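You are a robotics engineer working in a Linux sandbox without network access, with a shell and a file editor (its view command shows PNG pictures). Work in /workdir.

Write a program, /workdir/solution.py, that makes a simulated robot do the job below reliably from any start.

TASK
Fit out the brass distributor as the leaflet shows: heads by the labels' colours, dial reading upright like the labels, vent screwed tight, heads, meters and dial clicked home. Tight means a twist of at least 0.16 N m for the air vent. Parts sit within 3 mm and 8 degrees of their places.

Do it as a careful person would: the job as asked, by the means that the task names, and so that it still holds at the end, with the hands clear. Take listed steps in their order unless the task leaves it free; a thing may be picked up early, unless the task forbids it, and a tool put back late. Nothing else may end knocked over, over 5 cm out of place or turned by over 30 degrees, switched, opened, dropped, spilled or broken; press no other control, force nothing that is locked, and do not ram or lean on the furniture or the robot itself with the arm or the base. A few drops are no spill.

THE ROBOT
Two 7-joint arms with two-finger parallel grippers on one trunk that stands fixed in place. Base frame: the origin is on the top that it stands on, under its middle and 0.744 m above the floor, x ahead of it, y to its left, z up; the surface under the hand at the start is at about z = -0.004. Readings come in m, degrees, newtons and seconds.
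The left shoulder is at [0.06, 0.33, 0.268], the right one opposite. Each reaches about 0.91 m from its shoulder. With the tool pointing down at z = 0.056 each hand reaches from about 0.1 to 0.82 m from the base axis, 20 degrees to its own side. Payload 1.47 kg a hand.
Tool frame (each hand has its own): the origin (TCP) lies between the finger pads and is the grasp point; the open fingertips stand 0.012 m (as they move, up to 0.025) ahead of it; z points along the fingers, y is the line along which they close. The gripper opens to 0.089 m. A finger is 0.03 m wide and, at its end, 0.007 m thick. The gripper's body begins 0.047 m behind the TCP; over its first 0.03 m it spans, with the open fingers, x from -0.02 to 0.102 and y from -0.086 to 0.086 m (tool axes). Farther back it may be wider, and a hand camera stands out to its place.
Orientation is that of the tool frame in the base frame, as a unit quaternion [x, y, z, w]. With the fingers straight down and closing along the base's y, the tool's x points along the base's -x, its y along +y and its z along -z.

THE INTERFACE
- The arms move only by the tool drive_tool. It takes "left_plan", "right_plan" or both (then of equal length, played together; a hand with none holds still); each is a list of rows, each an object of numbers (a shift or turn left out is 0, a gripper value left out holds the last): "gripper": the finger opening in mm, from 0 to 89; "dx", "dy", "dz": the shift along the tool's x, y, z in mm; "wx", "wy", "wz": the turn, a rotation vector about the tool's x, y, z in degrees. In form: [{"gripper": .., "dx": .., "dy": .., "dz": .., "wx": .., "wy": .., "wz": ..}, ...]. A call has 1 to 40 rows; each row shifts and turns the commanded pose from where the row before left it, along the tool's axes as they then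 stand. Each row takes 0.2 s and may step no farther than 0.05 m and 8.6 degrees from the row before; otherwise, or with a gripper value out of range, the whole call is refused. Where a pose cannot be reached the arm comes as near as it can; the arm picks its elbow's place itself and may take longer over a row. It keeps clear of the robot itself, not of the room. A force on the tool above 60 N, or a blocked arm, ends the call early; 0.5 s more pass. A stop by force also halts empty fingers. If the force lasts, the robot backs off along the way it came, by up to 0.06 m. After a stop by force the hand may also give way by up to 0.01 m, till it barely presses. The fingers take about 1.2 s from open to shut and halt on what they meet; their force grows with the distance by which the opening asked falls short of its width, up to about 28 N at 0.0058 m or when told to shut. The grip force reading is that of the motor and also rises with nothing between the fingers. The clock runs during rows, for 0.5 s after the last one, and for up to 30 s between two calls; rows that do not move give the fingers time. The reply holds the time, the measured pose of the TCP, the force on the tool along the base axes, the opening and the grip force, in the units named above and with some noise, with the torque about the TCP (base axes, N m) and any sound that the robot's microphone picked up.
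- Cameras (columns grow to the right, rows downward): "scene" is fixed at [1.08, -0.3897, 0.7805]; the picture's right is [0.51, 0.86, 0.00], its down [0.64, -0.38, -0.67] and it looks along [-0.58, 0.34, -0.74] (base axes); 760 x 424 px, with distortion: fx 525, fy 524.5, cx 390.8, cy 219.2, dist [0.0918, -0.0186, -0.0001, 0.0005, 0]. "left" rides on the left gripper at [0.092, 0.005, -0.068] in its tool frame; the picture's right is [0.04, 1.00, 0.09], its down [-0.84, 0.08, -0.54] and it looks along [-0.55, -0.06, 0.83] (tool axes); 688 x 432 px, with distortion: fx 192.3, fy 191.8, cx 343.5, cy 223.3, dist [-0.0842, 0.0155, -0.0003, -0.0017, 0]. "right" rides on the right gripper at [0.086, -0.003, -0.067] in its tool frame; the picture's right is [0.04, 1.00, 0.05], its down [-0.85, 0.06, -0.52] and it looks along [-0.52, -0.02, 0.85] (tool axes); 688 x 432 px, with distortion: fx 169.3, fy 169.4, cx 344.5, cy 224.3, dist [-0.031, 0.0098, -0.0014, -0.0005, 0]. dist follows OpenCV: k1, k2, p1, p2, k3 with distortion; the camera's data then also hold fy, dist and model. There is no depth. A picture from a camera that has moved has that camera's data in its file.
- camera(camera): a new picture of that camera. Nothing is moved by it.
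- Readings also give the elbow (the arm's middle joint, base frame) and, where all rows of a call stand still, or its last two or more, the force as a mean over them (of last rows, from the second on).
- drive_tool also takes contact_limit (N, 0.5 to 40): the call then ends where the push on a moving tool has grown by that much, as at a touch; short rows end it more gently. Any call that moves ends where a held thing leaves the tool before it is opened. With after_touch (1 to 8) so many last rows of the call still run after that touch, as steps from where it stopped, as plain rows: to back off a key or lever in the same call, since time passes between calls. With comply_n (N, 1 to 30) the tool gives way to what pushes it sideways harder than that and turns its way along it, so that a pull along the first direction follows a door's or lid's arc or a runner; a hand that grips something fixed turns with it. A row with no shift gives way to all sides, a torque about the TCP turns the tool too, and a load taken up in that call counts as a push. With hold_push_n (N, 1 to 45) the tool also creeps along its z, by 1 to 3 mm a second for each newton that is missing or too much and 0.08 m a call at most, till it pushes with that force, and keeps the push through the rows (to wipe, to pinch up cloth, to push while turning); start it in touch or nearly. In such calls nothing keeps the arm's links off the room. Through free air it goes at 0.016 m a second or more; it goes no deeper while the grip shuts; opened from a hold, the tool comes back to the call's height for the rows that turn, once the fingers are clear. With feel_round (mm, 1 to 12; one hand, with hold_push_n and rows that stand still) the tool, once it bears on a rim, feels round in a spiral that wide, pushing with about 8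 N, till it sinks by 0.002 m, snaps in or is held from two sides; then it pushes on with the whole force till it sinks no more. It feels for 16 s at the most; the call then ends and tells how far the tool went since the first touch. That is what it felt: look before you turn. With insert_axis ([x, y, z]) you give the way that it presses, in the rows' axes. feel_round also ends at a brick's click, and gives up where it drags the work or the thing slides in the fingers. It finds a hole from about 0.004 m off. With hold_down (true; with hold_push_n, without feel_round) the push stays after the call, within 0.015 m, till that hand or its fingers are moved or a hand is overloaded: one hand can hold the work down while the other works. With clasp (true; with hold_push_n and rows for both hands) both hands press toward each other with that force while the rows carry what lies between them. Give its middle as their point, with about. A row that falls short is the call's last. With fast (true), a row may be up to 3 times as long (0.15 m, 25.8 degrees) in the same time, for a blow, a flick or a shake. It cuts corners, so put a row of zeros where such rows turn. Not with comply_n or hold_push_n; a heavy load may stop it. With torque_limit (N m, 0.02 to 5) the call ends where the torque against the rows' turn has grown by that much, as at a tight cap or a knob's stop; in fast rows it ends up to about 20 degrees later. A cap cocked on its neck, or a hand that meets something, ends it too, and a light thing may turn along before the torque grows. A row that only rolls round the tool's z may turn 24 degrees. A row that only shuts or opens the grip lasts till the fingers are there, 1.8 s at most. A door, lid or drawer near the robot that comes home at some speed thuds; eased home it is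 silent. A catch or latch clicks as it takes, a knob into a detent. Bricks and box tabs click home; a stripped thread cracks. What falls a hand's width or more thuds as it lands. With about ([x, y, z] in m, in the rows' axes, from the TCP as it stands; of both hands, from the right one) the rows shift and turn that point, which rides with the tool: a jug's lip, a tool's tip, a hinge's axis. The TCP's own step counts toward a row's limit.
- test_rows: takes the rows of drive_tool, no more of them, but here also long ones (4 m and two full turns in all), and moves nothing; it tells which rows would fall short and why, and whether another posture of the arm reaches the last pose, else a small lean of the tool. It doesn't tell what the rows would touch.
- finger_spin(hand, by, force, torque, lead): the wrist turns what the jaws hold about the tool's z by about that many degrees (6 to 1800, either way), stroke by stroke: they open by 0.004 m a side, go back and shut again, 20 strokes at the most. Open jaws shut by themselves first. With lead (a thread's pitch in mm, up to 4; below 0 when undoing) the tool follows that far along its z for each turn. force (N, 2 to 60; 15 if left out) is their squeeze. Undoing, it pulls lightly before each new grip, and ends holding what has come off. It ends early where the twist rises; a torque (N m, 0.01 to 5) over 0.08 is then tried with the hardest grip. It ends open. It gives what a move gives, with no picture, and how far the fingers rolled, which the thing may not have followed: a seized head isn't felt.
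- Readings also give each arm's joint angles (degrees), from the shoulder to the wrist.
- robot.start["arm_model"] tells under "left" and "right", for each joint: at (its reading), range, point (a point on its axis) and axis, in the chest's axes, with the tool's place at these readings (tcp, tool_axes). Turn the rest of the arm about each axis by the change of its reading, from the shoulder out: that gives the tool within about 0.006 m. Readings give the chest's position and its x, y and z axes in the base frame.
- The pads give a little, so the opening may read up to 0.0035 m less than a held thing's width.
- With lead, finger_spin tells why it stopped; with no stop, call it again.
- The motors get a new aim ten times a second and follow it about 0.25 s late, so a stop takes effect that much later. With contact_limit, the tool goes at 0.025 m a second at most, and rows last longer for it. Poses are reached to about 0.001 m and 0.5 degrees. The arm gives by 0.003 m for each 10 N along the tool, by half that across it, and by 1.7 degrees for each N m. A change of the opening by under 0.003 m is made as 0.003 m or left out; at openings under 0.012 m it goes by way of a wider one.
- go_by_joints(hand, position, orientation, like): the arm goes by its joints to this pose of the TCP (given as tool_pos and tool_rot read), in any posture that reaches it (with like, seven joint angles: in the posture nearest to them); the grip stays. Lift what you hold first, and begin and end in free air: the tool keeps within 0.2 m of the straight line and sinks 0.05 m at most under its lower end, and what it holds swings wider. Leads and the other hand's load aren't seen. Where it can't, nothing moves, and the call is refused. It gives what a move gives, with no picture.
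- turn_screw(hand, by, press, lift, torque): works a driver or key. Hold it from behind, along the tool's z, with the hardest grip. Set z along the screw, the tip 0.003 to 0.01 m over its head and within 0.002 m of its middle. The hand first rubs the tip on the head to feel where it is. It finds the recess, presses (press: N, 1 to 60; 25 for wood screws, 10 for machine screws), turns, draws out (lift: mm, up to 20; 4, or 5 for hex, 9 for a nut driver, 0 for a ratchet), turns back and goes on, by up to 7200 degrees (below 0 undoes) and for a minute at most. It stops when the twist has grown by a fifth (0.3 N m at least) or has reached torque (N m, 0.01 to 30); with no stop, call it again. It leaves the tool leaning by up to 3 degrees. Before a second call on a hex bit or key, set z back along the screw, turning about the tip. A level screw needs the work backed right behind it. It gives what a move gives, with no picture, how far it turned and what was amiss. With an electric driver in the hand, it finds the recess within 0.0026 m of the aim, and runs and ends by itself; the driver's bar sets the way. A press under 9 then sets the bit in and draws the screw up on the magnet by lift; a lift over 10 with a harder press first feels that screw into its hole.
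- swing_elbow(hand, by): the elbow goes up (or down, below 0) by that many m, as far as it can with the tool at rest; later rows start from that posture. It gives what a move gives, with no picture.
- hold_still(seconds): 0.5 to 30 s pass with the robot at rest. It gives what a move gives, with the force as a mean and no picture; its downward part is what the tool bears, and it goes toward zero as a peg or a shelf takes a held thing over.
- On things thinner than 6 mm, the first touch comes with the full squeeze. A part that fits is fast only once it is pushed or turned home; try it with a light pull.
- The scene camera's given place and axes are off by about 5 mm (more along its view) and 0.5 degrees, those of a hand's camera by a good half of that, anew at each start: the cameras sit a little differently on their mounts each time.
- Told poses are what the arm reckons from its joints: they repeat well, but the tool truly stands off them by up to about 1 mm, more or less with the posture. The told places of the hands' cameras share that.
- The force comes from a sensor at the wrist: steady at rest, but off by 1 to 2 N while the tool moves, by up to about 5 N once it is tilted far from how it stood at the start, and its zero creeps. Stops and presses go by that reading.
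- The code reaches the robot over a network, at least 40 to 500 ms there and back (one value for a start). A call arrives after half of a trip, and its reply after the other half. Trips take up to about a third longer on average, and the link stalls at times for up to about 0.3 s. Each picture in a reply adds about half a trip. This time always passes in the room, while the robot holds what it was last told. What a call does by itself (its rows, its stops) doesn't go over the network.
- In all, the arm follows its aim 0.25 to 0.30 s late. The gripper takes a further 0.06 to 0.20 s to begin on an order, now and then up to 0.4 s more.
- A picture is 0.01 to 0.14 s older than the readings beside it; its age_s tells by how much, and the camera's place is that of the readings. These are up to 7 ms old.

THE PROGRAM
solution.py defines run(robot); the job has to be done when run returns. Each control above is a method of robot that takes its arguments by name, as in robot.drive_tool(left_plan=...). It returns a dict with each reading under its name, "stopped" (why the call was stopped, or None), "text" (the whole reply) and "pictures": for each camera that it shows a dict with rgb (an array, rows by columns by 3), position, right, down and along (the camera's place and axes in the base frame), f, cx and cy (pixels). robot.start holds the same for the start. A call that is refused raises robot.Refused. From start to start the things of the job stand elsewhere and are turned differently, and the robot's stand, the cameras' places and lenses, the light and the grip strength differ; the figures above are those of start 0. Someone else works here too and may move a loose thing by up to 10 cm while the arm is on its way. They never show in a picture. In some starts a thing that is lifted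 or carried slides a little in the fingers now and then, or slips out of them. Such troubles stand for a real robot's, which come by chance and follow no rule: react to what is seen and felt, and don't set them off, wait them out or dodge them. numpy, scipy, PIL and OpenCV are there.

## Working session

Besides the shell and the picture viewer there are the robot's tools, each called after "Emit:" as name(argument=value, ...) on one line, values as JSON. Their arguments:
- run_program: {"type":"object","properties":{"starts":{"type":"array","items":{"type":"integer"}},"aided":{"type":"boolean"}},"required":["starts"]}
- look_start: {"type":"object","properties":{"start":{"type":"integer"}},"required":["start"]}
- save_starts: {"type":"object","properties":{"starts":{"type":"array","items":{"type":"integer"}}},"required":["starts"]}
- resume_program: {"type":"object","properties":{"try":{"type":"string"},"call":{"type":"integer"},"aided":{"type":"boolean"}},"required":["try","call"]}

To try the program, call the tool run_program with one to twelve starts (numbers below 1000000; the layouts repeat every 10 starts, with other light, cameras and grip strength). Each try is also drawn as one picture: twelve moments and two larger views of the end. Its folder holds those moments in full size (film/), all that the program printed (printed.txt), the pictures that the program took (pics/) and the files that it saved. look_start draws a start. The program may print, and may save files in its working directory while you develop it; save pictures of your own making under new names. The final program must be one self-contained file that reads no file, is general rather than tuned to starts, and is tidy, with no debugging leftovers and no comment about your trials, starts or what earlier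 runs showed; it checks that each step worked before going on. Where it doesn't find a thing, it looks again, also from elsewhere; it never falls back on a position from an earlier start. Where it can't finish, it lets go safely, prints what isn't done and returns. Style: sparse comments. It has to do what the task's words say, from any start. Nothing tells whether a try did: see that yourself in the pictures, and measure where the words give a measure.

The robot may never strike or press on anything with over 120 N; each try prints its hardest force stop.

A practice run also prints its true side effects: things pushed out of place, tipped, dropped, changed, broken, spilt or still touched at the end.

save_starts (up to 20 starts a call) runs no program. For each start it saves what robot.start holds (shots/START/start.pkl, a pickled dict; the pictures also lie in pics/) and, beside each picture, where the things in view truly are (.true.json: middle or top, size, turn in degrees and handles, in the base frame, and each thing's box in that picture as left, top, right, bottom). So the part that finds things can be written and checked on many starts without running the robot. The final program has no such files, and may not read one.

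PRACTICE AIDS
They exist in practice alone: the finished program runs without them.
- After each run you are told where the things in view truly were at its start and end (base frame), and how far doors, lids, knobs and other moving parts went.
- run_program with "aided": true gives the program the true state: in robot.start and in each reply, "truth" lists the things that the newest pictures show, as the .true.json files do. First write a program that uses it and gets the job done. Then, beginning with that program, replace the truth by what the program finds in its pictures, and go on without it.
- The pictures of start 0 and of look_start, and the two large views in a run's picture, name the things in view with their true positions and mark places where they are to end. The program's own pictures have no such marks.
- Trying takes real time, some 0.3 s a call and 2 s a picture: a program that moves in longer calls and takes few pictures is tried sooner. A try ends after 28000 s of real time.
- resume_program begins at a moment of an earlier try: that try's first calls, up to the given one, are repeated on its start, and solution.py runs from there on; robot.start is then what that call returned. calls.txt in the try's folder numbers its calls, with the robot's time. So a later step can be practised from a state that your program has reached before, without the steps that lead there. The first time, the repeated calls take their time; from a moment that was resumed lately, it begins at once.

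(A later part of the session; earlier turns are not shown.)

```bash
cd /workdir && cat src/e_vision.py src/f_parts.py
```

```text
# ---------------------------------------------------------------- pictures

TONES = np.array([[1 / 3, 1.2, 0.6], [1 / 3, -1.2, 0.6], [1 / 3, 0, -1.2]], np.float32)
WOOD = np.array([0.80, 0.75, 0.66], np.float32)
HUES = {"red": (0, 22, 0.33), "orange": (24, 20, 0.3), "brass": (44, 20, 0.29), "green": (136, 45, 0.2), "blue": (215, 40, 0.24)}
PAINTS = (*HUES, "white", "steel", "black", "busy")


class View:
    """One picture. mount is the camera's correction (shift, turn), shared by all of its pictures."""

    def __init__(self, name, picture, mount):
        self.name, self.mount = name, mount
        self.position = np.array(picture["position"], float)
        self.frame = rotation(rotvec(np.array([picture[k] for k in ("right", "down", "along")], float).T))
        self.f, self.fy = float(picture["f"]), float(picture.get("fy", picture["f"]))
        self.cx, self.cy = float(picture["cx"]), float(picture["cy"])
        self.dist = [float(k) for k in picture.get("dist", np.zeros(5))]
        self.rgb = cv2.GaussianBlur(np.asarray(picture["rgb"], np.float32), (0, 0), 0.6)
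        self.free = np.zeros(self.rgb.shape[:2], np.uint8)
        self.free[4:-4, 4:-4] = 1
        self.maps, self.wood = {}, 240 * WOOD
        self.settle(np.zeros(3))

    def settle(self, shift):
        self.shift, self.eye = shift, self.position + self.frame @ self.mount[:3] + shift
        self.axes = self.frame @ rotation(self.mount[3:])

    def project(self, points):
        c = (points - self.eye.astype(points.dtype)) @ self.axes.astype(points.dtype)
        depth = np.maximum(c[..., 2], 1e-4)
        x, y = c[..., 0] / depth, c[..., 1] / depth
        r2 = x * x + y * y
        k1, k2, p1, p2, k3 = self.dist
        capped = np.minimum(r2, 3.5)
        radial, fade = 1 + capped * (k1 + capped * (k2 + capped * k3)), capped / (r2 + 1e-9)
        u = x * radial + fade * (2 * p1 * x * y + p2 * (r2 + 2 * x * x))
        v = y * radial + fade * (p1 * (r2 + 2 * y * y) + 2 * p2 * x * y)
        pixels = np.stack([u * self.f + self.cx, v * self.fy + self.cy], -1)
        pixels[r2 > 3.5] = -1000
        return pixels

    def pixel_size(self, points):
        return np.maximum((points - self.eye) @ self.axes[:, 2], 0.7 * norm(points - self.eye)) / self.f

    def cover(self, points, border=9):
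        """Leaves the convex hull of these points out of account."""
        pixels = self.project(points)
        pixels = pixels[pixels[:, 0] > -999].astype(np.int32)
        if len(pixels) > 2:
            hull = cv2.convexHull(pixels)
            cv2.fillConvexPoly(self.free, hull, 0)
            cv2.polylines(self.free, [hull], True, 0, border)

    def shows(self, points):
        return sample(self.free, self.project(points), cv2.INTER_NEAREST) > 0

    def lines(self, spread):
        """For each of eight directions, how clearly an edge runs within spread pixels of each pixel."""
        if "lines" not in self.maps:
            tones = self.rgb @ TONES
            gx, gy = (cv2.Sobel(tones, cv2.CV_32F, *order, scale=1 / 8) for order in ((1, 0), (0, 1)))
            xx, yy, xy = (gx * gx).sum(2), (gy * gy).sum(2), (gx * gy).sum(2)
            energy, angle = xx + yy, np.arctan2(2 * xy, xx - yy) / 2
            pixels = np.moveaxis(np.indices(energy.shape, np.float32)[::-1], 0, -1)
            across = np.dstack([np.cos(angle), np.sin(angle)])
            ridge = energy >= 0.95 * np.maximum(sample(energy, pixels + across), sample(energy, pixels - across))
            faint = (0.022 * tones[..., 0] + 0.6) ** 2 + 4 * np.median(energy)
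            strength = 255 * ridge * energy ** 2 / (energy ** 2 + faint ** 2)
            self.maps["lines"] = [(strength * np.maximum(np.cos(2 * angle - k * np.pi / 4), 0) ** 2).astype(np.uint8)
                                  for k in range(8)]
        if spread not in self.maps:
            layers = wider = self.maps["lines"]
            for k in range(1, spread + 1):
                element = cv2.getStructuringElement(cv2.MORPH_CROSS if k % 2 else cv2.MORPH_RECT, (3, 3))
                wider = [cv2.dilate(layer, element) for layer in wider]
                layers = [cv2.max(a, cv2.convertScaleAbs(b, alpha=1 - (k / (spread + 1)) ** 2)) for a, b in zip(layers, wider)]
            self.maps[spread] = np.array(layers)
        return self.maps[spread]

    def paints(self):
        """How much each pixel looks like each paint, judged against the colour of the board."""
        if "paints" not in self.maps:
            red, green, blue = cv2.split(np.log(self.rgb * (WOOD / self.wood) + 0.04))
            a, b, light = red - (green + blue) / 2, 0.866 * (green - blue), (red + green + blue) / 3
            hue, chroma = np.degrees(np.arctan2(b, a)), np.hypot(a, b)
            layers = [ramp(np.abs(wrap(hue - middle)), span, 0.6 * span) * ramp(chroma, 0.75 * least, 1.25 * least)
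                      for middle, span, least in HUES.values()]
            busy = np.mean([cv2.dilate(layer, np.ones((15, 15))) for layer in self.lines(1)], 0, np.float32) / 255
            layers += [ramp(chroma, 0.17, 0.08) * ramp(light, -1.1, -0.6), ramp(chroma, 0.13, 0.05),
                       ramp(light, -0.6, -1.05), ramp(busy, 0.3, 0.8)]
            self.maps["paints"] = (255 * np.array(layers)).astype(np.uint8)
        return self.maps["paints"]

    def tally(self, maps, layers, points):
        """Sums the maps over each row of points, each point in its own layer, and counts the points seen."""
        height, width = self.free.shape
        pixels = (self.project(points) + 0.5).astype(np.int32)
        index = pixels[..., 1].clip(0, height - 1) * width + pixels[..., 0].clip(0, width - 1)
        seen = self.free.take(index)
        return (maps.take(index + layers * height * width) * seen).sum(1) / 255, seen.sum(1)

    def tint(self, weights):
        return np.log(self.rgb + 8) @ np.array(weights, np.float32)


def sample(image, pixels, mode=cv2.INTER_LINEAR):
    flat = pixels.reshape(-1, 2)
    padded = np.zeros((len(flat) // 512 * 512 + 512, 2), np.float32)
    padded[:len(flat)] = flat
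    values = cv2.remap(image, padded.reshape(-1, 512, 2), None, mode, borderMode=cv2.BORDER_REPLICATE)
    return values.reshape(-1, *image.shape[2:])[:len(flat)].reshape(*pixels.shape[:-1], *image.shape[2:])


class EdgeMatch:
    """The edges that a picture shows within about reach (mm) of a body's outline."""

    def __init__(self, body, view, reach, others=()):
        points, tangents = body.outline(view.eye, others, view.shows)
        pixels = view.project(points)
        slopes = np.stack([(view.project(points + 1e-5 * e) - pixels) / 1e-5 for e in np.eye(3)], -1).clip(-2e4, 2e4)
        normals = unit(np.einsum("nij,nj->ni", slopes, tangents))[:, ::-1] * (1, -1)
        width = np.clip(reach * MM / view.pixel_size(points), min(0.8 * reach, 1.0), 9)[:, None]
        steps = np.arange(-round(6 * width.max(initial=0)) - 4, round(6 * width.max(initial=0)) + 5) / 2
        profile = sample(view.rgb, pixels[:, None] + normals[:, None] * steps[:, None], cv2.INTER_CUBIC) @ TONES
        rise = norm(profile[:, 2:] - profile[:, :-2])
        before, here, after = rise[:, :-2], rise[:, 1:-1], rise[:, 2:]
        offsets = steps[2:-2] + np.clip(0.25 * (before - after) / np.minimum(before - 2 * here + after, -1e-6), -1, 1)
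        strength = ((here > before) & (here >= after)) * here ** 2 / (here ** 2 + (0.05 * profile[:, 2:-2, 0] + 1.3) ** 2)
        strength = strength * np.exp(-0.5 * (offsets / (1.5 * width)) ** 2)
        self.points, self.pixels, self.support = points, pixels, strength.max(1)
        self.slopes = np.einsum("ni,nij->nj", normals, slopes)
        self.offsets = offsets[np.arange(len(points)), strength.argmax(1)]
        self.weights = self.support / (1 + (self.offsets / width[:, 0]) ** 2) / np.maximum(width[:, 0], 1) ** 2

    def motion_slopes(self, pivot):
        return np.hstack([self.slopes, np.cross(self.points - pivot, self.slopes)])


def leeway(across, up, tilt, yaw):
    """The likely error of a pose, in mm and degrees, as columns of shifts and turns."""
    return np.diag([across * MM, across * MM, up * MM, *np.radians([tilt, tilt, yaw])])


def refine(body, views, freedom, reaches, others=(), pivot=(0, 0, 0)):
    """Moves the body onto the edges seen and returns the share of its outline that they bear out."""
    spent, support = np.zeros(freedom.shape[1]), np.zeros(0)
    for reach in reaches:
        middle = body.world(pivot)
        matches = [EdgeMatch(body, view, reach, others) for view in views]
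        J = np.vstack([m.motion_slopes(middle) for m in matches]) @ freedom
        weights, offsets, support = (np.concatenate([getattr(m, k) for m in matches])
                                     for k in ("weights", "offsets", "support"))
        step = np.linalg.solve(J.T @ (J * weights[:, None]) + np.eye(len(spent)), J.T @ (weights * offsets) - spent)
        spent += step
        body.nudge(freedom @ step, middle)
    return support.sum() / (len(support) + 5)


def carried(body, points, ps, Rs):
    """Where points of the body would lie in each of these poses."""
    return (((points - body.p) @ body.R).astype(np.float32) @ np.swapaxes(Rs, -1, -2).astype(np.float32)
            + ps[:, None].astype(np.float32))


def edge_agreement(body, views, ps, Rs, slack, others=(), most=300):
    """How well edges within slack (mm) bear out each of many poses near the body's own."""
    total, seen = 0, 1e-9
    for view in views:
        points, tangents = body.outline(view.eye, others)
        points, tangents = (a[::len(points) // most + 1] for a in (points, tangents))
        run = view.project(points + 1e-4 * tangents) - view.project(points)
        layers = np.round(np.arctan2(run[:, 0], -run[:, 1]) * 8 / np.pi).astype(int) % 8
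        fineness = MM / view.pixel_size(body.p)
        found, count = view.tally(view.lines(int(np.clip(round(slack * fineness), 1, 5))), layers, carried(body, points, ps, Rs))
        total, seen = total + fineness * found, seen + fineness * (0.85 * count + 0.15 * len(points))
    return total / seen


def shake(body, views, freedom, slacks, others=(), tries=1200):
    """Moves the body to the best of many poses around it, in narrowing rounds."""
    draws = np.random.default_rng(0).normal(size=(len(slacks), tries, freedom.shape[1]))
    draws[:, 0] = 0
    for k, slack in enumerate(slacks):
        motions = draws[k] @ freedom.T * 0.5 ** k
        ps, Rs = body.p + motions[:, :3], rotation(motions[:, 3:]) @ body.R
        scores = edge_agreement(body, views, ps, Rs, slack, others)
        body.p, body.R = ps[scores.argmax()], Rs[scores.argmax()]
    return scores.max()


def adjust(bodies, freedoms, views, rounds):
    """Fits the bodies' poses, their common size and the cameras' mounts together.

    Each round gives the reach for edges and how far a single picture may stand off its told place, in mm.
    """
    names = sorted({view.name for view in views})
    mounts = [next(view.mount for view in views if view.name == name) for name in names]
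    mount_error, size_error = np.array([0.002, 0.002, 0.004, 0.005, 0.005, 0.005]), 0.05
    first_mount = 1 + 6 * len(bodies)
    first_view = first_mount + 6 * len(names)
    for reach, stray in rounds:
        g = -np.concatenate([np.zeros(first_mount), *[mount / mount_error for mount in mounts],
                             *[view.shift / (stray * MM) for view in views]])
        H = np.eye(len(g))
        for (i, view), (k, body) in itertools.product(enumerate(views), enumerate(bodies)):
            match = EdgeMatch(body, view, reach, [other for other in bodies if other is not body])
            J = np.zeros((len(match.points), len(g)))
            J[:, 0] = np.sum(match.slopes * (match.points - body.p), 1) * size_error
            J[:, 1 + 6 * k:][:, :6] = match.motion_slopes(body.p) @ freedoms[k]
            J[:, first_mount + 6 * names.index(view.name):][:, :6] = (
                -match.motion_slopes(view.eye) @ np.kron(np.eye(2), view.axes) * mount_error)
            J[:, first_view + 3 * i:][:, :3] = -match.slopes * stray * MM
            H, g = H + J.T @ (J * match.weights[:, None]), g + J.T @ (match.weights * match.offsets)
        step = np.linalg.solve(H, g)
        for k, body in enumerate(bodies):
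            body.size *= 1 + step[0] * size_error
            body.nudge(freedoms[k] @ step[1 + 6 * k:][:6], body.p)
        for k, mount in enumerate(mounts):
            mount += step[first_mount + 6 * k:][:6] * mount_error
        for i, view in enumerate(views):
            view.settle(view.shift + step[first_view + 3 * i:][:3] * stray * MM)


def peaks(scores, features, apart, count):
    """Indices of the best scores whose features lie apart from each other."""
    scores, chosen = scores.copy(), []
    while len(chosen) < count and np.isfinite(scores).any():
        chosen.append(int(scores.argmax()))
        scores[norm(features - features[chosen[-1]]) < apart] = -np.inf
    return chosen


def sweep(views, images, inside, outside, places, yaws, enough, count):
    """Flat poses at which the images are higher at the inside points than at the outside ones."""
    scores = np.zeros((len(yaws), len(places)))
    for k, yaw in enumerate(yaws):
        points = (np.stack([inside, outside]) * MM @ turn(UP, yaw).T + places[:, None, None]).astype(np.float32)
        total, seen = 0, 0.5 * len(inside)
        for view, image in zip(views, images):
            pixels = view.project(points)
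            values, valid = sample(image, pixels), sample(view.free, pixels, cv2.INTER_NEAREST).min(1)
            total = total + (np.clip((values[:, 0] - values[:, 1]) / enough, -1, 1) * valid).sum(1)
            seen = seen + valid.sum(1)
        scores[k] = total / seen
    poses = np.array([(*place, 0.15 * np.cos(a), 0.15 * np.sin(a)) for a in np.radians(yaws) for place in places])
    return [(scores.flat[i], poses[i, :3], turn(UP, heading(poses[i, 3:])))
            for i in peaks(scores.ravel(), poses, 0.035, count)]


def border(half_x, half_y, inset, counts):
    xs, ys = (np.linspace(-0.88, 0.88, n) * half for n, half in zip(counts, (half_x, half_y)))
    return np.vstack([grid(xs, (inset - half_y, half_y - inset)), grid((inset - half_x, half_x - inset), ys)])


def best_fit(candidates, views, freedom, slacks, others=()):
    """Of (score, body) pairs, the body that the edges bear out best after fitting."""
    return max(candidates, key=lambda pair: 0.5 * pair[0] + shake(pair[1], views, freedom, slacks, others))[1]


def find_distributor(views, size, height):
    xs = np.linspace(-108, 108, 7)
    inside = np.vstack([grid(xs, (FRONT - 6, FRONT + 6, BACK - 6, BACK + 6), (36,)), grid((-108, 108), (FRONT, BACK) * 3, (36,))])
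    outside = np.vstack([grid(xs, (FRONT - 40, 9, 9, BACK + 40), (30,)), grid((-160, 142), (FRONT, BACK) * 3, (30,))])
    places = grid(np.arange(0.3, 0.72, 0.014), np.arange(-0.3, 0.3, 0.014), (height,))
    found = sweep(views, [view.tint((1, 0, -1)) for view in views], inside * size, outside * size, places,
                  np.arange(0, 180, 5), 0.5, 2)
    candidates = []
    for score, p, R in found:
        body = Body(DISTRIBUTOR, p, R, size)
        candidates += [(score, body), (score, Body(DISTRIBUTOR, body.world((-6, FRONT + BACK, 0)), R @ turn(UP, 180), size))]
    return best_fit(candidates, views, leeway(9, 3, 0, 3.5), (6, 4, 3))


def find_board(views, distributor):
    places = grid(np.arange(0.3, 0.72, 0.016), np.arange(-0.3, 0.3, 0.016), (distributor.p[2],))
    inside, outside = (border(*BOARD_HALF * distributor.size, inset, (12, 7)) for inset in (14, -14))
    found = sweep(views, [view.tint((1.5, -0.5, -0.8)) for view in views], inside, outside, places,
                  np.arange(0, 180, 2.5), 0.3, 2)
    candidates = [(score, Body(BOARD, p, R @ turn(UP, flip), distributor.size)) for score, p, R in found for flip in (0, 180)]
    return best_fit(candidates, views, leeway(9, 3, 0, 2), (10, 7, 5), [distributor])


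def find_leaflet(views, table):
    places = grid(np.arange(0.1, 0.46, 0.016), np.arange(-0.4, 0.4, 0.016), (table + 0.008,))
    inside, outside = ((border(210, 148, inset, (10, 8)) + (0, 148, 0)) @ LEAFLET_LEAN.T for inset in (14, -14))
    images = [cv2.morphologyEx(view.tint((2, -1, 0)), cv2.MORPH_CLOSE, np.ones((7, 7))) for view in views]
    found = sweep(views, images, inside, outside, places, np.arange(30, 151, 4), 0.3, 4)
    candidates = [(score, Body(LEAFLET, p, R @ LEAFLET_LEAN)) for score, p, R in found]
    return best_fit(candidates, views, leeway(12, 4, 0.3, 3), (10, 6, 4))


def calibrate(distributor, board, close, wide):
    """Fits distributor, board and hand cameras to close pictures of the one and wide pictures of the other."""
    for view in close:
        twin = copy.copy(distributor)
        shake(twin, [view], leeway(7, 9, 0.4, 0.8), (5, 4, 2, 1), tries=2500)
        view.settle(view.shift + distributor.world((0, 0, BAR_TOP)) - twin.world((0, 0, BAR_TOP)))
    adjust([distributor], [leeway(9, 9, 1, 2)], close, [(2, 5), (2, 5), (1.5, 5), (1.5, 2), (1.5, 1), (1, 0.4)])
    board.size, board.p[2] = distributor.size, distributor.p[2]
    shake(board, wide, leeway(6, 1, 0, 0.8), (7, 4, 2), [distributor])
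    adjust([distributor, board], [leeway(5, 5, 1, 2), leeway(5, 5, 0, 2)], close + wide,
           [(2.5, 0.4), (1.5, 0.4), (1, 0.4), (1, 0.4)])
    return min(EdgeMatch(distributor, view, 1).support.mean() for view in close)
# ---------------------------------------------------------------- the loose parts

SURE, LIKELY = 0.38, 0.26
AROUND = grid((-0.012, 0.012), (-0.012, 0.012))


class Part(Body):
    def __init__(self, kind, p, axis, size):
        super().__init__(kind.shape, p, swing(UP, axis), size)
        self.kind, self.score, self.views = kind, 0.0, []
        self.fitted = self.handled = False

    axis = property(lambda self: self.R[:, 2])
    upright = property(lambda self: angle_between(self.axis, UP) < 15)
    middle = property(lambda self: self.world(self.shape.middle))

    def ridge(self, side):
        """The part's profile along its upper (1) or lower (-1) side."""
        skyward = unit(self.R[2] * (1, 1, 0)) * (abs(self.axis[2]) < 0.96)
        return self.world(np.outer(self.shape.r, side * skyward) + np.outer(self.shape.z, UP))

    @property
    def top(self):
        points = self.ridge(1)
        return points[points[:, 2] > points[:, 2].max() - 1.5 * MM].mean(0)

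    def painted(self, eye, others=()):
        """Points of the surface that face the eye, and their paints."""
        paints, *columns = (np.repeat(column, 12) for column in zip(*self.shape.dabs))
        z, r, nr, nz = (column[:, None] for column in columns)
        angles = np.arange(len(z)) * (np.pi / 6 + 0.02)
        out = np.column_stack([np.cos(angles), np.sin(angles), 0 * angles])
        points, normals = self.world(out * r + UP * z), (out * nr + UP * nz) @ self.R.T
        rays = unit(eye - points)
        facing_eye = np.sum(normals * rays, 1)
        mirrors_ground = (paints == "steel") & (2 * facing_eye * normals[:, 2] - rays[:, 2] < 0.1)
        keep = np.flatnonzero((facing_eye > 0.45) & ~mirrors_ground)
        for body in (self, *others):
            keep = keep[~body.hides(points[keep], eye)]
        return points[keep], paints[keep]

    def agreement(self, views, ps, Rs, slack, others=(), most=200):
        """How well edges and colours bear out each of many poses near the part's own."""
        total, seen = 0, 1e-9
        for view in views:
            points, paints = self.painted(view.eye, others)
            for paint in np.unique(paints):
                dabs = points[paints == paint]
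                weight = np.sqrt(len(dabs)) / view.pixel_size(self.p)
                dabs = dabs[::4 * len(dabs) // most + 1]
                found, count = view.tally(view.paints(), PAINTS.index(paint), carried(self, dabs, ps, Rs))
                total, seen = total + weight * found / len(dabs), seen + weight * (0.85 * count / len(dabs) + 0.15)
        return edge_agreement(self, views, ps, Rs, slack, others, most) * (0.4 + 0.6 * total / seen)

    def rate(self, views, others=()):
        return float(self.agreement(views, self.p[None], self.R[None], 1, others)[0])

    def fit(self, views, others, freedom, reaches=(1.5, 1, 1)):
        refine(self, views, freedom, reaches, others, self.shape.middle)
        self.views, self.score = list(views), self.rate(views, others)

    def settle_in(self, room, views, others):
        """Fits the part, from a rough pose, to those pictures that show it best."""
        near = best_views(room, views, self.middle, 5, *room.parts)
        self.score = 0.0
        if near:
            freedom = leeway(3, 1.5, 5 if abs(self.axis[2]) < 0.99 else 1, 10)
            self.fit(near, [room.board, room.distributor, *others], freedom, (2.5, 2, 1.5, 1, 1))
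            self.score *= room.plainness(self.kind, self.middle)
            if not self.upright:
                self.p[2] += np.clip((room.ground(self.ridge(-1)) - self.ridge(-1)[:, 2]).max(), 0, 1.5 * MM)

    def overlaps(self, other):
        heights = np.linspace(0.2, 0.8, 4) * self.shape.length
        return (other.distance(self.world(UP * heights[:, None])) < 0.4 * MM * self.shape.radius_at(heights)).any()


def settled(kind, room, spots, yaw, tilt):
    """The poses in which a part comes to rest with its badge over these spots."""
    shape, scale = kind.shape, room.board.size * MM
    heights = np.concatenate([shape.z, np.linspace(0, shape.length, 6)[1:-1]])
    radii = np.concatenate([shape.r, shape.radius_at(heights[len(shape.z):])])
    lying = 0 < tilt < 180
    sides = [(1, 0, 0), (0.6, 0.8, 0), (0.6, -0.8, 0)] if lying else [(0.5, 0, 0), (-0.25, 0.43, 0), (-0.25, -0.43, 0)]
    skin = np.vstack([np.outer(radii, side) + np.outer(heights - kind.badge[1], UP) for side in sides]) * scale
    leans = np.array([0, -9, 9, -18, 18] if lying else [0])
    Rs = np.array([turn(UP, yaw) @ turn(EY, tilt + lean) for lean in leans])
    points = (skin @ np.swapaxes(Rs, 1, 2))[:, None] + spots[:, None]
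    lifts = (room.ground(points) - points[..., 2]).max(2)
    balance = heights[np.argsort((skin[:len(heights)] @ Rs[0].T)[:, 2])[:3]].mean() - kind.badge[1]
    best = (lifts + (Rs[:, 2, 2] * balance * scale + 2e-5 * np.abs(leans))[:, None]).argmin(0)
    badges = spots + UP * lifts[best, np.arange(len(spots)), None]
    return badges - Rs[best, :, 2] * kind.badge[1] * scale, Rs[best]


def best_views(room, views, point, count, *without):
    views = [view for view in views if room.seen(point + AROUND, view, *without).sum() >= 3 and norm(view.eye - point) > 0.085]
    return sorted(views, key=lambda view: view.pixel_size(point))[:count]


def proposals(kind, room, views, spots, tilt, count):
    """Parts at rest over these spots, in the poses that the pictures bear out best."""
    cells, cell_of = np.unique(np.column_stack([spots[:, :2] // 0.05, room.zone(spots)]), axis=0, return_inverse=True)
    poses = []
    for group in (spots[cell_of.ravel() == k] for k in range(len(cells))):
        near = best_views(room, views, group.mean(0), 4, *room.parts)
        if len(near) < 2:
            continue
        central = norm(group - group.mean(0)).argmin()
        for yaw in range(0, 360, 15) if 0 < tilt < 180 else (0,):
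            ps, Rs = settled(kind, room, group, yaw, tilt)
            model = Part(kind, ps[central], UP, room.board.size).at(ps[central], Rs[central])
            scores = model.agreement(near, ps, Rs, 2.5, most=48) * room.plainness(kind, group)
            poses += [(scores[i], ps[i], Rs[i, :, 2]) for i in peaks(scores, ps, 0.01, 2)]
    if not poses:
        return []
    scores, ps, axes = (np.array(column) for column in zip(*poses))
    ends = np.hstack([ps, ps + axes * kind.shape.length * MM])
    return [Part(kind, ps[i], axes[i], room.board.size) for i in peaks(scores, ends, 0.014, count)]


def search(kind, room, views, spots, others, count):
    """The likeliest parts of this kind over these spots, the best first, apart from the other parts."""
    parts = [Part(kind, foot, UP, room.board.size) for foot in room.sockets(kind) if norm((spots - foot)[:, :2]).min() < 0.01]
    spots = spots * (1, 1, 0) + UP * (room.ground(spots) + 0.016)[:, None]
    for other in others:
        spots = spots[other.distance(spots) > 0.003]
    found, seen = 0, 0
    for view in views:
        weight = (view.pixel_size(spots) < 0.004) / view.pixel_size(spots).clip(0.001)
        paint, shown = view.tally(view.paints(), PAINTS.index(kind.badge[0]), spots[:, None])
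        found, seen = found + weight * paint, seen + weight * shown
    spots = spots[found > 0.3 * seen + 30]
    for tilt in kind.rests:
        parts += proposals(kind, room, views, spots, tilt, 4 + 5 * count)
        for part in parts:
            if not part.views:
                part.settle_in(room, views, others)
        chosen = []
        for part in sorted(parts, key=lambda part: -part.score):
            if not any(part.overlaps(other) for other in (*others, *chosen)):
                chosen.append(part)
        if kind.badge[0] == "busy" and sum(part.score > SURE for part in chosen) >= count:
            break
    return chosen


def read_dial(dial, views, others):
    """Turns the model of the dial so that the blue field on its face lies toward its -y, as in the pictures."""
    angles, total = np.radians(np.arange(0, 360, 3)), 0
    around = np.exp(1j * angles)
    for view in views:
        twin = copy.copy(dial)
        refine(twin, [view], leeway(1.5, 0.1, 0.1, 0), (1.5, 1), others)
        ring = twin.world([np.column_stack([r * around.real, r * around.imag, 0 * angles + dial.shape.length]) for r in (13, 14.5)])
        if view.shows(ring).mean() > 0.97 and angle_between(view.eye - dial.middle, dial.axis) < 62:
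            blueness = sample(view.tint((-1, 0, 1)), view.project(ring)).mean(0)
            blueness -= np.median(blueness)
            field = ramp(blueness, 0.35 * blueness.max(), 0.65 * blueness.max())
            if blueness.max() > 0.2 and abs(field @ around) > 0.85 * field.sum():
                total += field @ around / view.pixel_size(dial.p) ** 2
    if total:
        dial.R = dial.R @ turn(UP, np.degrees(np.angle(total)) + 90)
    return bool(total)
```

```bash
cd /workdir && cat src/g_room.py src/h_arm.py
```

```text
# ---------------------------------------------------------------- what is known of the room

class Room:
    def __init__(self):
        self.distributor = self.board = self.leaflet = None
        self.parts, self.spots_tried = [], []
        self.distributor_lost, self.leaflet_margin = False, 0.01
        self.posts = [Body(tube((0, 0), 0, 900, 43, 0), (0, 0, 0), np.eye(3))]

    @property
    def table(self):
        return self.board.world((0, 0, -BOARD_THICK))[2]

    def loose(self, *kinds):
        return [part for part in self.parts if not part.fitted and part.kind in (kinds or KINDS)]

    def move_distributor(self, to):
        for part in self.parts:
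            if part.fitted:
                part.p, part.R = to.world(self.distributor.local(part.p)), to.R @ self.distributor.R.T @ part.R
        self.distributor = to

    def track_distributor(self, views, *others):
        """Follows the distributor where it has slid a little."""
        others, fits = [*self.parts, *others], []
        for spread in (0, 4, 12):
            twin = copy.copy(self.distributor)
            if spread:
                shake(twin, views, leeway(spread, 0, 0, spread / 4), (1 + spread / 3, 2, 1), others)
            fits.append((refine(twin, views, leeway(2, 0.02, 0.01, 0.7), (2, 1.5, 1, 1), others), twin))
        support, twin = max(fits, key=lambda fit: fit[0])
        self.distributor_lost = support < 0.5
        if self.distributor_lost:
            raise Trouble("the distributor is no longer where it was")
        self.move_distributor(twin)

    def track_leaflet(self, views):
        shake(self.leaflet, views, leeway(7, 5, 0.3, 1), (8, 5, 3, 2))
        if refine(self.leaflet, views, leeway(3, 3, 1, 1), (3, 2, 1.5)) > 0.6:
            self.leaflet_margin = 0.001

    def sunk(self, part, seat):
        """How many mm the part has gone into or over this seat; None where it is not upright on it."""
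        offset = self.distributor.local(part.p) - seat
        return -offset[2] if part.upright and norm(offset[:2]) < 4 and -part.kind.depth - 8 < offset[2] < 2 else None

    def ground(self, points):
        """The height of what a thing would lie on at these places."""
        heights = self.table
        for body in (self.board, self.distributor):
            local = body.local(points)
            heights = np.maximum(heights, points[..., 2] + (body.shape.height(local) - local[..., 2]) * body.size * MM)
        return heights

    def sockets(self, kind):
        """Where the foot of such a part lies when it stands in a holder or on a seat."""
        stem = kind.shape.radius_at(1)
        feet = [self.board.world((*at, max(height - kind.depth, 1))) for at, height, _, bore in HOLDERS if stem < bore]
        return feet + [self.distributor.world(np.subtract(seat, UP * kind.depth)) for seat in kind.seats]

    def zone(self, points):
        """0 in the open, 1 on the rim of the distributor's plate, 2 between its bars."""
        x, y, z = self.distributor.local(points).T
        return ((np.abs(x) < 145) & (np.abs(y) < 88) & (z < BAR_TOP)) * np.where((FRONT < y) & (y < BACK), 2, 1)

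    def plainness(self, kind, points):
        """The weight of what is seen at these places: lettering can pass for a part, and shade dulls the paints."""
        return np.array([1, 0.75, 1 if kind.badge[0] == "busy" else 1.3])[self.zone(points)]

    def wood_colour(self, view, otherwise):
        """The colour of the board in this picture, if it shows enough of it."""
        points = self.board.world(grid(np.linspace(-350, 350, 36), np.linspace(-105, 105, 11)))
        colours = sample(view.rgb, view.project(points[self.seen(points, view, *self.parts)]))
        if len(colours) < 12:
            return otherwise
        return np.median(colours[colours.sum(1) >= np.median(colours.sum(1))], 0)

    def seen(self, points, view, *without):
        eye, local = self.leaflet.local(view.eye), self.leaflet.local(points)
        share = eye[2] / (eye[2] - local[:, 2] + 1e-9)
        crossing = eye + (local - eye) * share[:, None]
        shown = view.shows(points) & ~((0 < share) & (share < 1) & (LEAFLET.distance(crossing, 20) < 3))
        for body in self.solids(self.board, *without):
            shown[shown] = ~body.hides(points[shown], view.eye)
        return shown

    def solids(self, *without):
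        return [body for body in (self.distributor, self.board, *self.parts) if body not in without]

    def distance(self, points, *without, far=0.03):
        stand = Body(LEAFLET_STAND, self.leaflet.p, self.leaflet.R)
        result = np.minimum(points[..., 2] - self.table, stand.distance(points, far + self.leaflet_margin) - self.leaflet_margin)
        for body in (*self.solids(*without), *(post for post in self.posts if post not in without)):
            result = np.minimum(result, body.distance(points, far))
        return result

    def gripper_room(self, ps, Rs, gap, *without, far=0.02):
        """For each tool pose, how much room the gripper has to spare."""
        points, margins = gripper_cloud(round(gap))
        Rs, result = np.broadcast_to(Rs, (len(ps), 3, 3)), np.full(len(ps), far)
        for first, group in itertools.product(range(0, len(ps), 100), (margins < 0.02, margins >= 0.02)):
            some = slice(first, first + 100)
            placed = points[group] @ np.swapaxes(Rs[some], 1, 2) + ps[some, None]
            spare = self.distance(placed, *without, far=far + margins[group].max()) - margins[group]
            result[some] = np.minimum(result[some], spare.min(1))
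        return result

    def part_room(self, part, feet, axes, far=0.02):
        """For each pose of the part, how far it stays from everything else."""
        heights = np.linspace(0, part.shape.length, 7)
        radii = part.shape.radius_at(heights) * part.size * MM
        placed = feet[:, None] + axes[:, None] * (heights * part.size * MM)[:, None]
        return np.minimum((self.distance(placed, part, far=far + radii.max()) - radii).min(1), far)
# ---------------------------------------------------------------- the arms

def facing(yaw, pitch=0.0):
    """The tool pointing down, its camera side toward yaw and raised by pitch."""
    return turn(UP, yaw) @ np.diag([1.0, -1, -1]) @ turn(EY, pitch)


def leaning(reply):
    """With how many newtons an arm's links leant on something during a call."""
    return max(map(int, re.findall(r"leant on something, up to (\d+)", reply["text"])), default=0)


class Chain:
    """Kinematics of one arm, for many postures at once."""
    EASY = np.radians([0, 20, 0, 90, 0, 70, 0])
    STRAIN = np.array([0, 0, 1, 0, 0.25, 0, 0])
    SHOULDER_HOUSING = ((130, 35, 62), (75, 56, 63), (15, 80, 56))

    def __init__(self, model, chest, chest_axes):
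        self.at = np.radians(model["at"])
        low, high = np.radians(model["range"]).T
        self.low = np.maximum(low + 0.06, np.radians([-130, -80, -100, 15, -150, -70, -166]))
        self.high = np.minimum(high - 0.06, np.radians([130, 105, 100, 178, 150, 145, 166]))
        self.points = np.vstack([model["point"], model["tcp"]]) @ chest_axes + chest
        self.axes = unit(model["axis"]) @ chest_axes
        self.tool = rotation(rotvec((np.array(model["tool_axes"]) @ chest_axes).T))
        self.skews = np.array([np.cross(np.eye(3), axis) for axis in self.axes])
        self.shoulder = self.points[0]

    def forward(self, q):
        R, p = np.tile(np.eye(3), (len(q), 1, 1)), np.tile(self.shoulder, (len(q), 1))
        joints, axes = [], []
        for j, K in enumerate(self.skews):
            joints.append(p)
            axes.append(R @ self.axes[j])
            angle = (q[:, j] - self.at[j])[:, None, None]
            R = R @ (np.eye(3) + np.sin(angle) * K + (1 - np.cos(angle)) * (K @ K))
            p = p + R @ (self.points[j + 1] - self.points[j])
        return p, R @ self.tool, np.stack(joints, 1), np.stack(axes, 1)

    def follow(self, q, ps, Rs, steps=8, ease=0.0):
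        """Postures near q for these poses, and which of them reach theirs within the limits."""
        for step in range(steps + 1):
            p, R, joints, axes = self.forward(q)
            error = np.hstack([ps - p, 0.15 * np.cross(R, Rs, axis=-2).sum(-1)])
            if step == steps:
                reached = (norm(error) < 5e-4) & (np.sum(R * Rs, (1, 2)) > 2)
                return q, reached & (q[:, 6] > self.low[6]) & (q[:, 6] < self.high[6])
            Jt = np.concatenate([np.cross(axes, p[:, None] - joints), 0.3 * axes], 2)
            J = np.swapaxes(Jt, 1, 2)
            drift = ((self.EASY - q) * self.STRAIN * (ease if step < steps - 5 else 0))[..., None]
            dq = (drift + Jt @ np.linalg.solve(J @ Jt + 1e-4 * np.eye(6), error[..., None] - J @ drift))[..., 0]
            q = q + dq * np.minimum(1, 0.5 / (np.abs(dq).max(1, keepdims=True) + 1e-9))
            q[:, :6] = np.clip(q[:, :6], self.low[:6], self.high[:6])
            q[:, 6] = (q[:, 6] + np.pi) % (2 * np.pi) - np.pi

    def solve(self, ps, Rs):
        """Postures with the elbow up."""
        q = np.tile(self.EASY, (len(ps), 1))
        out = ps - 0.25 * Rs[..., 2] - self.shoulder
        q[:, 0] = np.arctan2(out[:, 1], out[:, 0]) * self.axes[0, 2]
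        _, R, _, axes = self.forward(q)
        rest = np.swapaxes(R, 1, 2) @ Rs
        roll = np.arctan2(rest[:, 1, 0] - rest[:, 0, 1], rest[:, 0, 0] + rest[:, 1, 1])
        q[:, 6] = roll * np.sum(axes[:, 6] * R[..., 2], 1)
        return self.follow(q, ps, Rs, 18, ease=0.5)

    def awkwardness(self, q):
        near_limit = np.maximum(0.3 - np.minimum(q - self.low, self.high - q), 0) / 0.3
        straight_wrist = np.maximum(0.35 - q[:, 5], 0).clip(0, 0.35) / 0.35
        return np.square(q) @ self.STRAIN + np.square(near_limit).sum(1) + 0.6 * straight_wrist

    def balls(self, q):
        """Middles and radii of balls that hold the arm's links. The last two are the shoulder's hub."""
        _, _, joints, axes = self.forward(q)
        shoulder, upper, elbow, wrist, flange = (joints[:, j] for j in (0, 2, 3, 5, 6))
        forearm = axes[:, 4] * np.sum(axes[:, 4] * (elbow - wrist), 1)[:, None]
        back = axes[:, 6] * np.sum(axes[:, 6] * (wrist - flange), 1)[:, None]
        middles = [(shoulder + upper) / 2, upper, elbow, *[wrist + forearm * t for t in (0.85, 0.68, 0.5, 0.34, 0.17, 0)],
                   flange + back, flange + 0.55 * back]
        radii = [70, 75, 95, 70, 60, 65, 80, 85, 85, 58, 55]
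        for (along, aside, radius), side in itertools.product(self.SHOULDER_HOUSING, (-1, 1)):
            middles.append(shoulder + (unit(upper - shoulder) * along + axes[:, 1] * aside * side) * MM)
            radii.append(radius)
        return np.stack(middles, 1), np.array(radii) * MM


class Arm:
    REACH = 0.93
    PARKED = np.radians([20, -25, -57, 128, -20, 68, 30])

    def __init__(self, robot, name, room, readings):
        self.robot, self.name, self.room, self.readings = robot, name, room, readings
        self.chain = Chain(robot.start["arm_model"][name], np.array(readings["chest position"]), np.array(readings["chest axes"]))
        self.side = np.sign(self.chain.shoulder[1])
        self.mount = np.zeros(6)
        self.held, self.wood, self.heard = None, 240 * WOOD, ""
        self.visited, self.shunned = [], []
        self.column = Body(tube((0, 0), -270, 68, 80, 0), self.chain.shoulder, np.eye(3))
        room.posts.append(self.column)

    def reading(self, what):
        return np.array(self.readings[f"{self.name}_{what}"], float)

    p = property(lambda self: self.reading("tool_pos"))
    R = property(lambda self: Rotation.from_quat(self.reading("tool_rot")).as_matrix())
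    q = property(lambda self: np.radians(self.reading("joint angles")))
    gap = property(lambda self: float(np.clip(self.reading("finger_gap") / MM, 0, 89)))
    force = property(lambda self: self.reading("ft_force"))

    def call(self, control, **arguments):
        try:
            reply = getattr(self.robot, control)(**arguments)
        except self.robot.Refused as refusal:
            raise Trouble(f"{control} was refused: {refusal}") from None
        self.readings.update(reply)
        self.heard += str(reply.get("heard") or "")
        if leaning(reply):
            self.room.leaflet_margin = min(self.room.leaflet_margin + 0.003, 0.022)
        return reply

    def drive(self, rows, **options):
        return self.call("drive_tool", **{f"{self.name}_plan": rows}, **options)

    def rest(self, rows=2, **options):
        return self.drive([{"dx": 0.0}] * rows, **options)

    def grip(self, gap):
        return self.drive([{"gripper": float(np.clip(gap, 0, 89))}, {"dx": 0.0}])

    def shift(self, by, R=None, step=0.02, rest=0, **options):
        """Shifts the tool along a straight line, turning it to R on the way."""
        frame = self.R
        spin = np.zeros(3) if R is None else rotvec(frame.T @ R)
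        count = min(int(max(norm(by) / step, np.degrees(norm(spin)) / 6)) + 1, 40 - rest)
        rows = []
        for _ in range(count):
            values = (*(frame.T @ by / count / MM), *np.degrees(spin / count))
            rows.append(dict(zip(("dx", "dy", "dz", "wx", "wy", "wz"), map(float, values))))
            frame = frame @ rotation(spin / count)
        return self.drive(rows + [{"dx": 0.0}] * rest, **options)

    def align(self, p, R):
        for _ in range(2):
            if norm(p - self.p) < 1.5 * MM and norm(rotvec(self.R.T @ R)) < 0.01:
                break
            if self.shift(p - self.p, R, step=0.012, rest=1)["stopped"]:
                raise Trouble("the hand met something")

    def look(self):
        view = View(self.name, self.robot.camera(camera=self.name)["pictures"][self.name], self.mount)
        for points, _ in gripper_pieces(round(self.gap))[:-2]:
            view.cover(points @ self.R.T + self.p, 3 if self.mount.any() else 9)
        view.wood = self.wood = self.room.wood_colour(view, self.wood)
        return view

    def link_room(self, q, far):
        """For each posture, the room around each of the arm's balls."""
        middles, radii = self.chain.balls(q)
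        return np.minimum(self.room.distance(middles, self.column, far=far + radii.max()) - radii, far)

    def postures(self, ps, Rs):
        """A posture for each pose and its cost, which is infinite where the arm can't stand so."""
        q, reached = self.chain.solve(ps, Rs)
        spare, at_hub = (balls.min(1) for balls in np.hsplit(self.link_room(q, 0.04), [-2]))
        costs = self.chain.awkwardness(q) + 25 * (0.04 - spare) + 3 * ramp(at_hub, 0.006, -0.02)
        for p, R in self.shunned:
            costs += 1.2 * (norm(ps - p) < 0.06) * (np.sum(Rs * R, (1, 2)) > 2.85)
        return q, np.where(reached & (spare > 0), costs, np.inf)

    def effort(self, q, start=None):
        return norm((q - (self.q if start is None else start)) * (2, 2, 1, 1, 1, 1, 0.6))

    def shortfall(self, route):
        """By how much a route of postures leaves less room than is wished; infinite where the hand would touch."""
        q = np.vstack([np.linspace(a, b, int(self.effort(a, b) / 0.06) + 3) for a, b in zip(route, route[1:])])
        ps, Rs, _, _ = self.chain.forward(q)
        spare = self.room.gripper_room(ps, Rs, self.gap)
        if self.held:
            spare = np.minimum(spare, self.room.part_room(self.held, ps + Rs @ self.held.p, Rs @ self.held.axis))
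        wished = np.minimum(*[spare[k] - 0.002 + 0.02 * self.effort(q, q[k]) for k in (0, -1)])
        if (spare < wished.clip(max=0.004)).any():
            return np.inf
        links = self.link_room(q, 0.016)[:, :-2]
        return (wished.clip(max=0.016) - spare).max(initial=0) + (links[[0, -1]].min(0) - 0.003 - links).max(initial=0)

    def routes(self, goal):
        ends = np.array([self.q, goal])
        ps, Rs, _, _ = self.chain.forward(ends)
        yield list(ends)
        for lift in (0.02, 0.04, 0.06, 0.08, 0.1, 0.13, 0.2, 0.3):
            tops = np.column_stack([ps[:, :2], np.maximum(ps[:, 2], ps[:, 2].min() + lift)])
            a, b = self.chain.follow(ends, tops, Rs)[0]
            a[6], b[6] = ends[:, 6]
            yield from ([ends[0], *between, goal] for between in ([a], [b], [a, b]))
            middle = np.where(np.isin(range(7), (0, 6)), ends.mean(0), np.radians([0, 10, 0, 105, 0, 90, 0]))
            if lift > 0.1:
                yield [ends[0], a, middle, b, goal]

    def travel(self, goal):
        """Goes to a posture by a route that keeps clear of everything known."""
        self.visited.append(self.chain.forward(goal[None])[:2])
        least, best = 0.03, None
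        for route in self.routes(goal):
            shortfall = self.shortfall(route)
            if shortfall < least - MM:
                least, best = shortfall, route
            if least < MM:
                break
        if best is None:
            if self.p[2] < self.room.table + 0.2:
                self.shift(UP * 0.03, step=0.004, contact_limit=5.0)
            raise Trouble("the arm finds no free way")
        for a, b in zip(best, best[1:]):
            self.hop(a, b)
        if leaning(self.rest(1)) > 8:
            raise Trouble("the arm touches something")

    def hop(self, a, b, splits=2):
        ps, Rs, _, _ = self.chain.forward(np.linspace(a, b, 7))
        bends = ps[:, 2].min() < ps[[0, -1], 2].min() - 0.02 or norm(ps[3] - (ps[0] + ps[-1]) / 2) > 0.1
        if not (bends and splits):
            try:
                reply = self.call("go_by_joints", hand=self.name, position=ps[-1].tolist(), like=np.degrees(b).tolist(),
                                  orientation=Rotation.from_matrix(Rs[-1]).as_quat().tolist())
            except Trouble:
                if not splits:
                    raise
            else:
                if reply["stopped"] or norm(self.p - ps[-1]) > 0.015:
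                    raise Trouble(f"the arm stopped short: {reply['stopped']}")
                return
        self.hop(a, (a + b) / 2, splits - 1)
        self.hop((a + b) / 2, b, splits - 1)

    def reach(self, q, p, R):
        self.travel(self.chain.follow(q[None], p[None], R[None])[0][0])

    def park(self):
        if norm(self.p - self.chain.forward(self.PARKED[None])[0][0]) > 0.02:
            self.travel(self.PARKED)

    def viewpoints(self, target, distance, earlier=(), without=(), variety=0):
        """Postures from which the camera sees the target points anew, the best first."""
        middle = target.mean(0)
        aims = [(facing(yaw, pitch), unit((-0.3, aside, 1)) * distance * farther) for yaw in range(0, 360, 30)
                for pitch in (-20, 0, 20, 35) for aside in (-0.45, 0, 0.45) for farther in (1, 1.3)]
        Rs = np.array([R for R, _ in aims])
        rays = np.array([R @ ray for R, ray in aims])
        ps = middle - rays - Rs @ (0.089, 0, -0.068)
        q, cost = self.postures(ps, Rs)
        cost += 0.3 * self.effort(q) + 3 * norm(rays) / distance
        cost[(self.room.gripper_room(ps, Rs, self.gap) < 0.015) | (ps[:, 2] < self.room.table + 0.115)] = np.inf
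        probes = target[:, None] - unit(rays)[:, None, None] * np.linspace(0.012, 0.12, 10)[:, None]
        cost += 4 * (self.room.distance(probes, *without, far=0) < 0).any(2).mean(1)
        for view in earlier:
            apart = norm(unit(rays) - unit(middle - view.eye)) / 0.65
            turned = norm(Rs[..., 1] - view.axes[:, 0]) / 1.5
            cost += 2.5 * np.maximum(1 - apart, 0) + variety * np.maximum(1 - turned, 0)
        return [q[i] for i in np.argsort(cost) if np.isfinite(cost[i])]

    def look_from(self, postures):
        for q in postures[:6]:
            try:
                self.travel(q)
                return self.look()
            except Trouble:
                continue
        raise Trouble("the camera can't be brought there")
```

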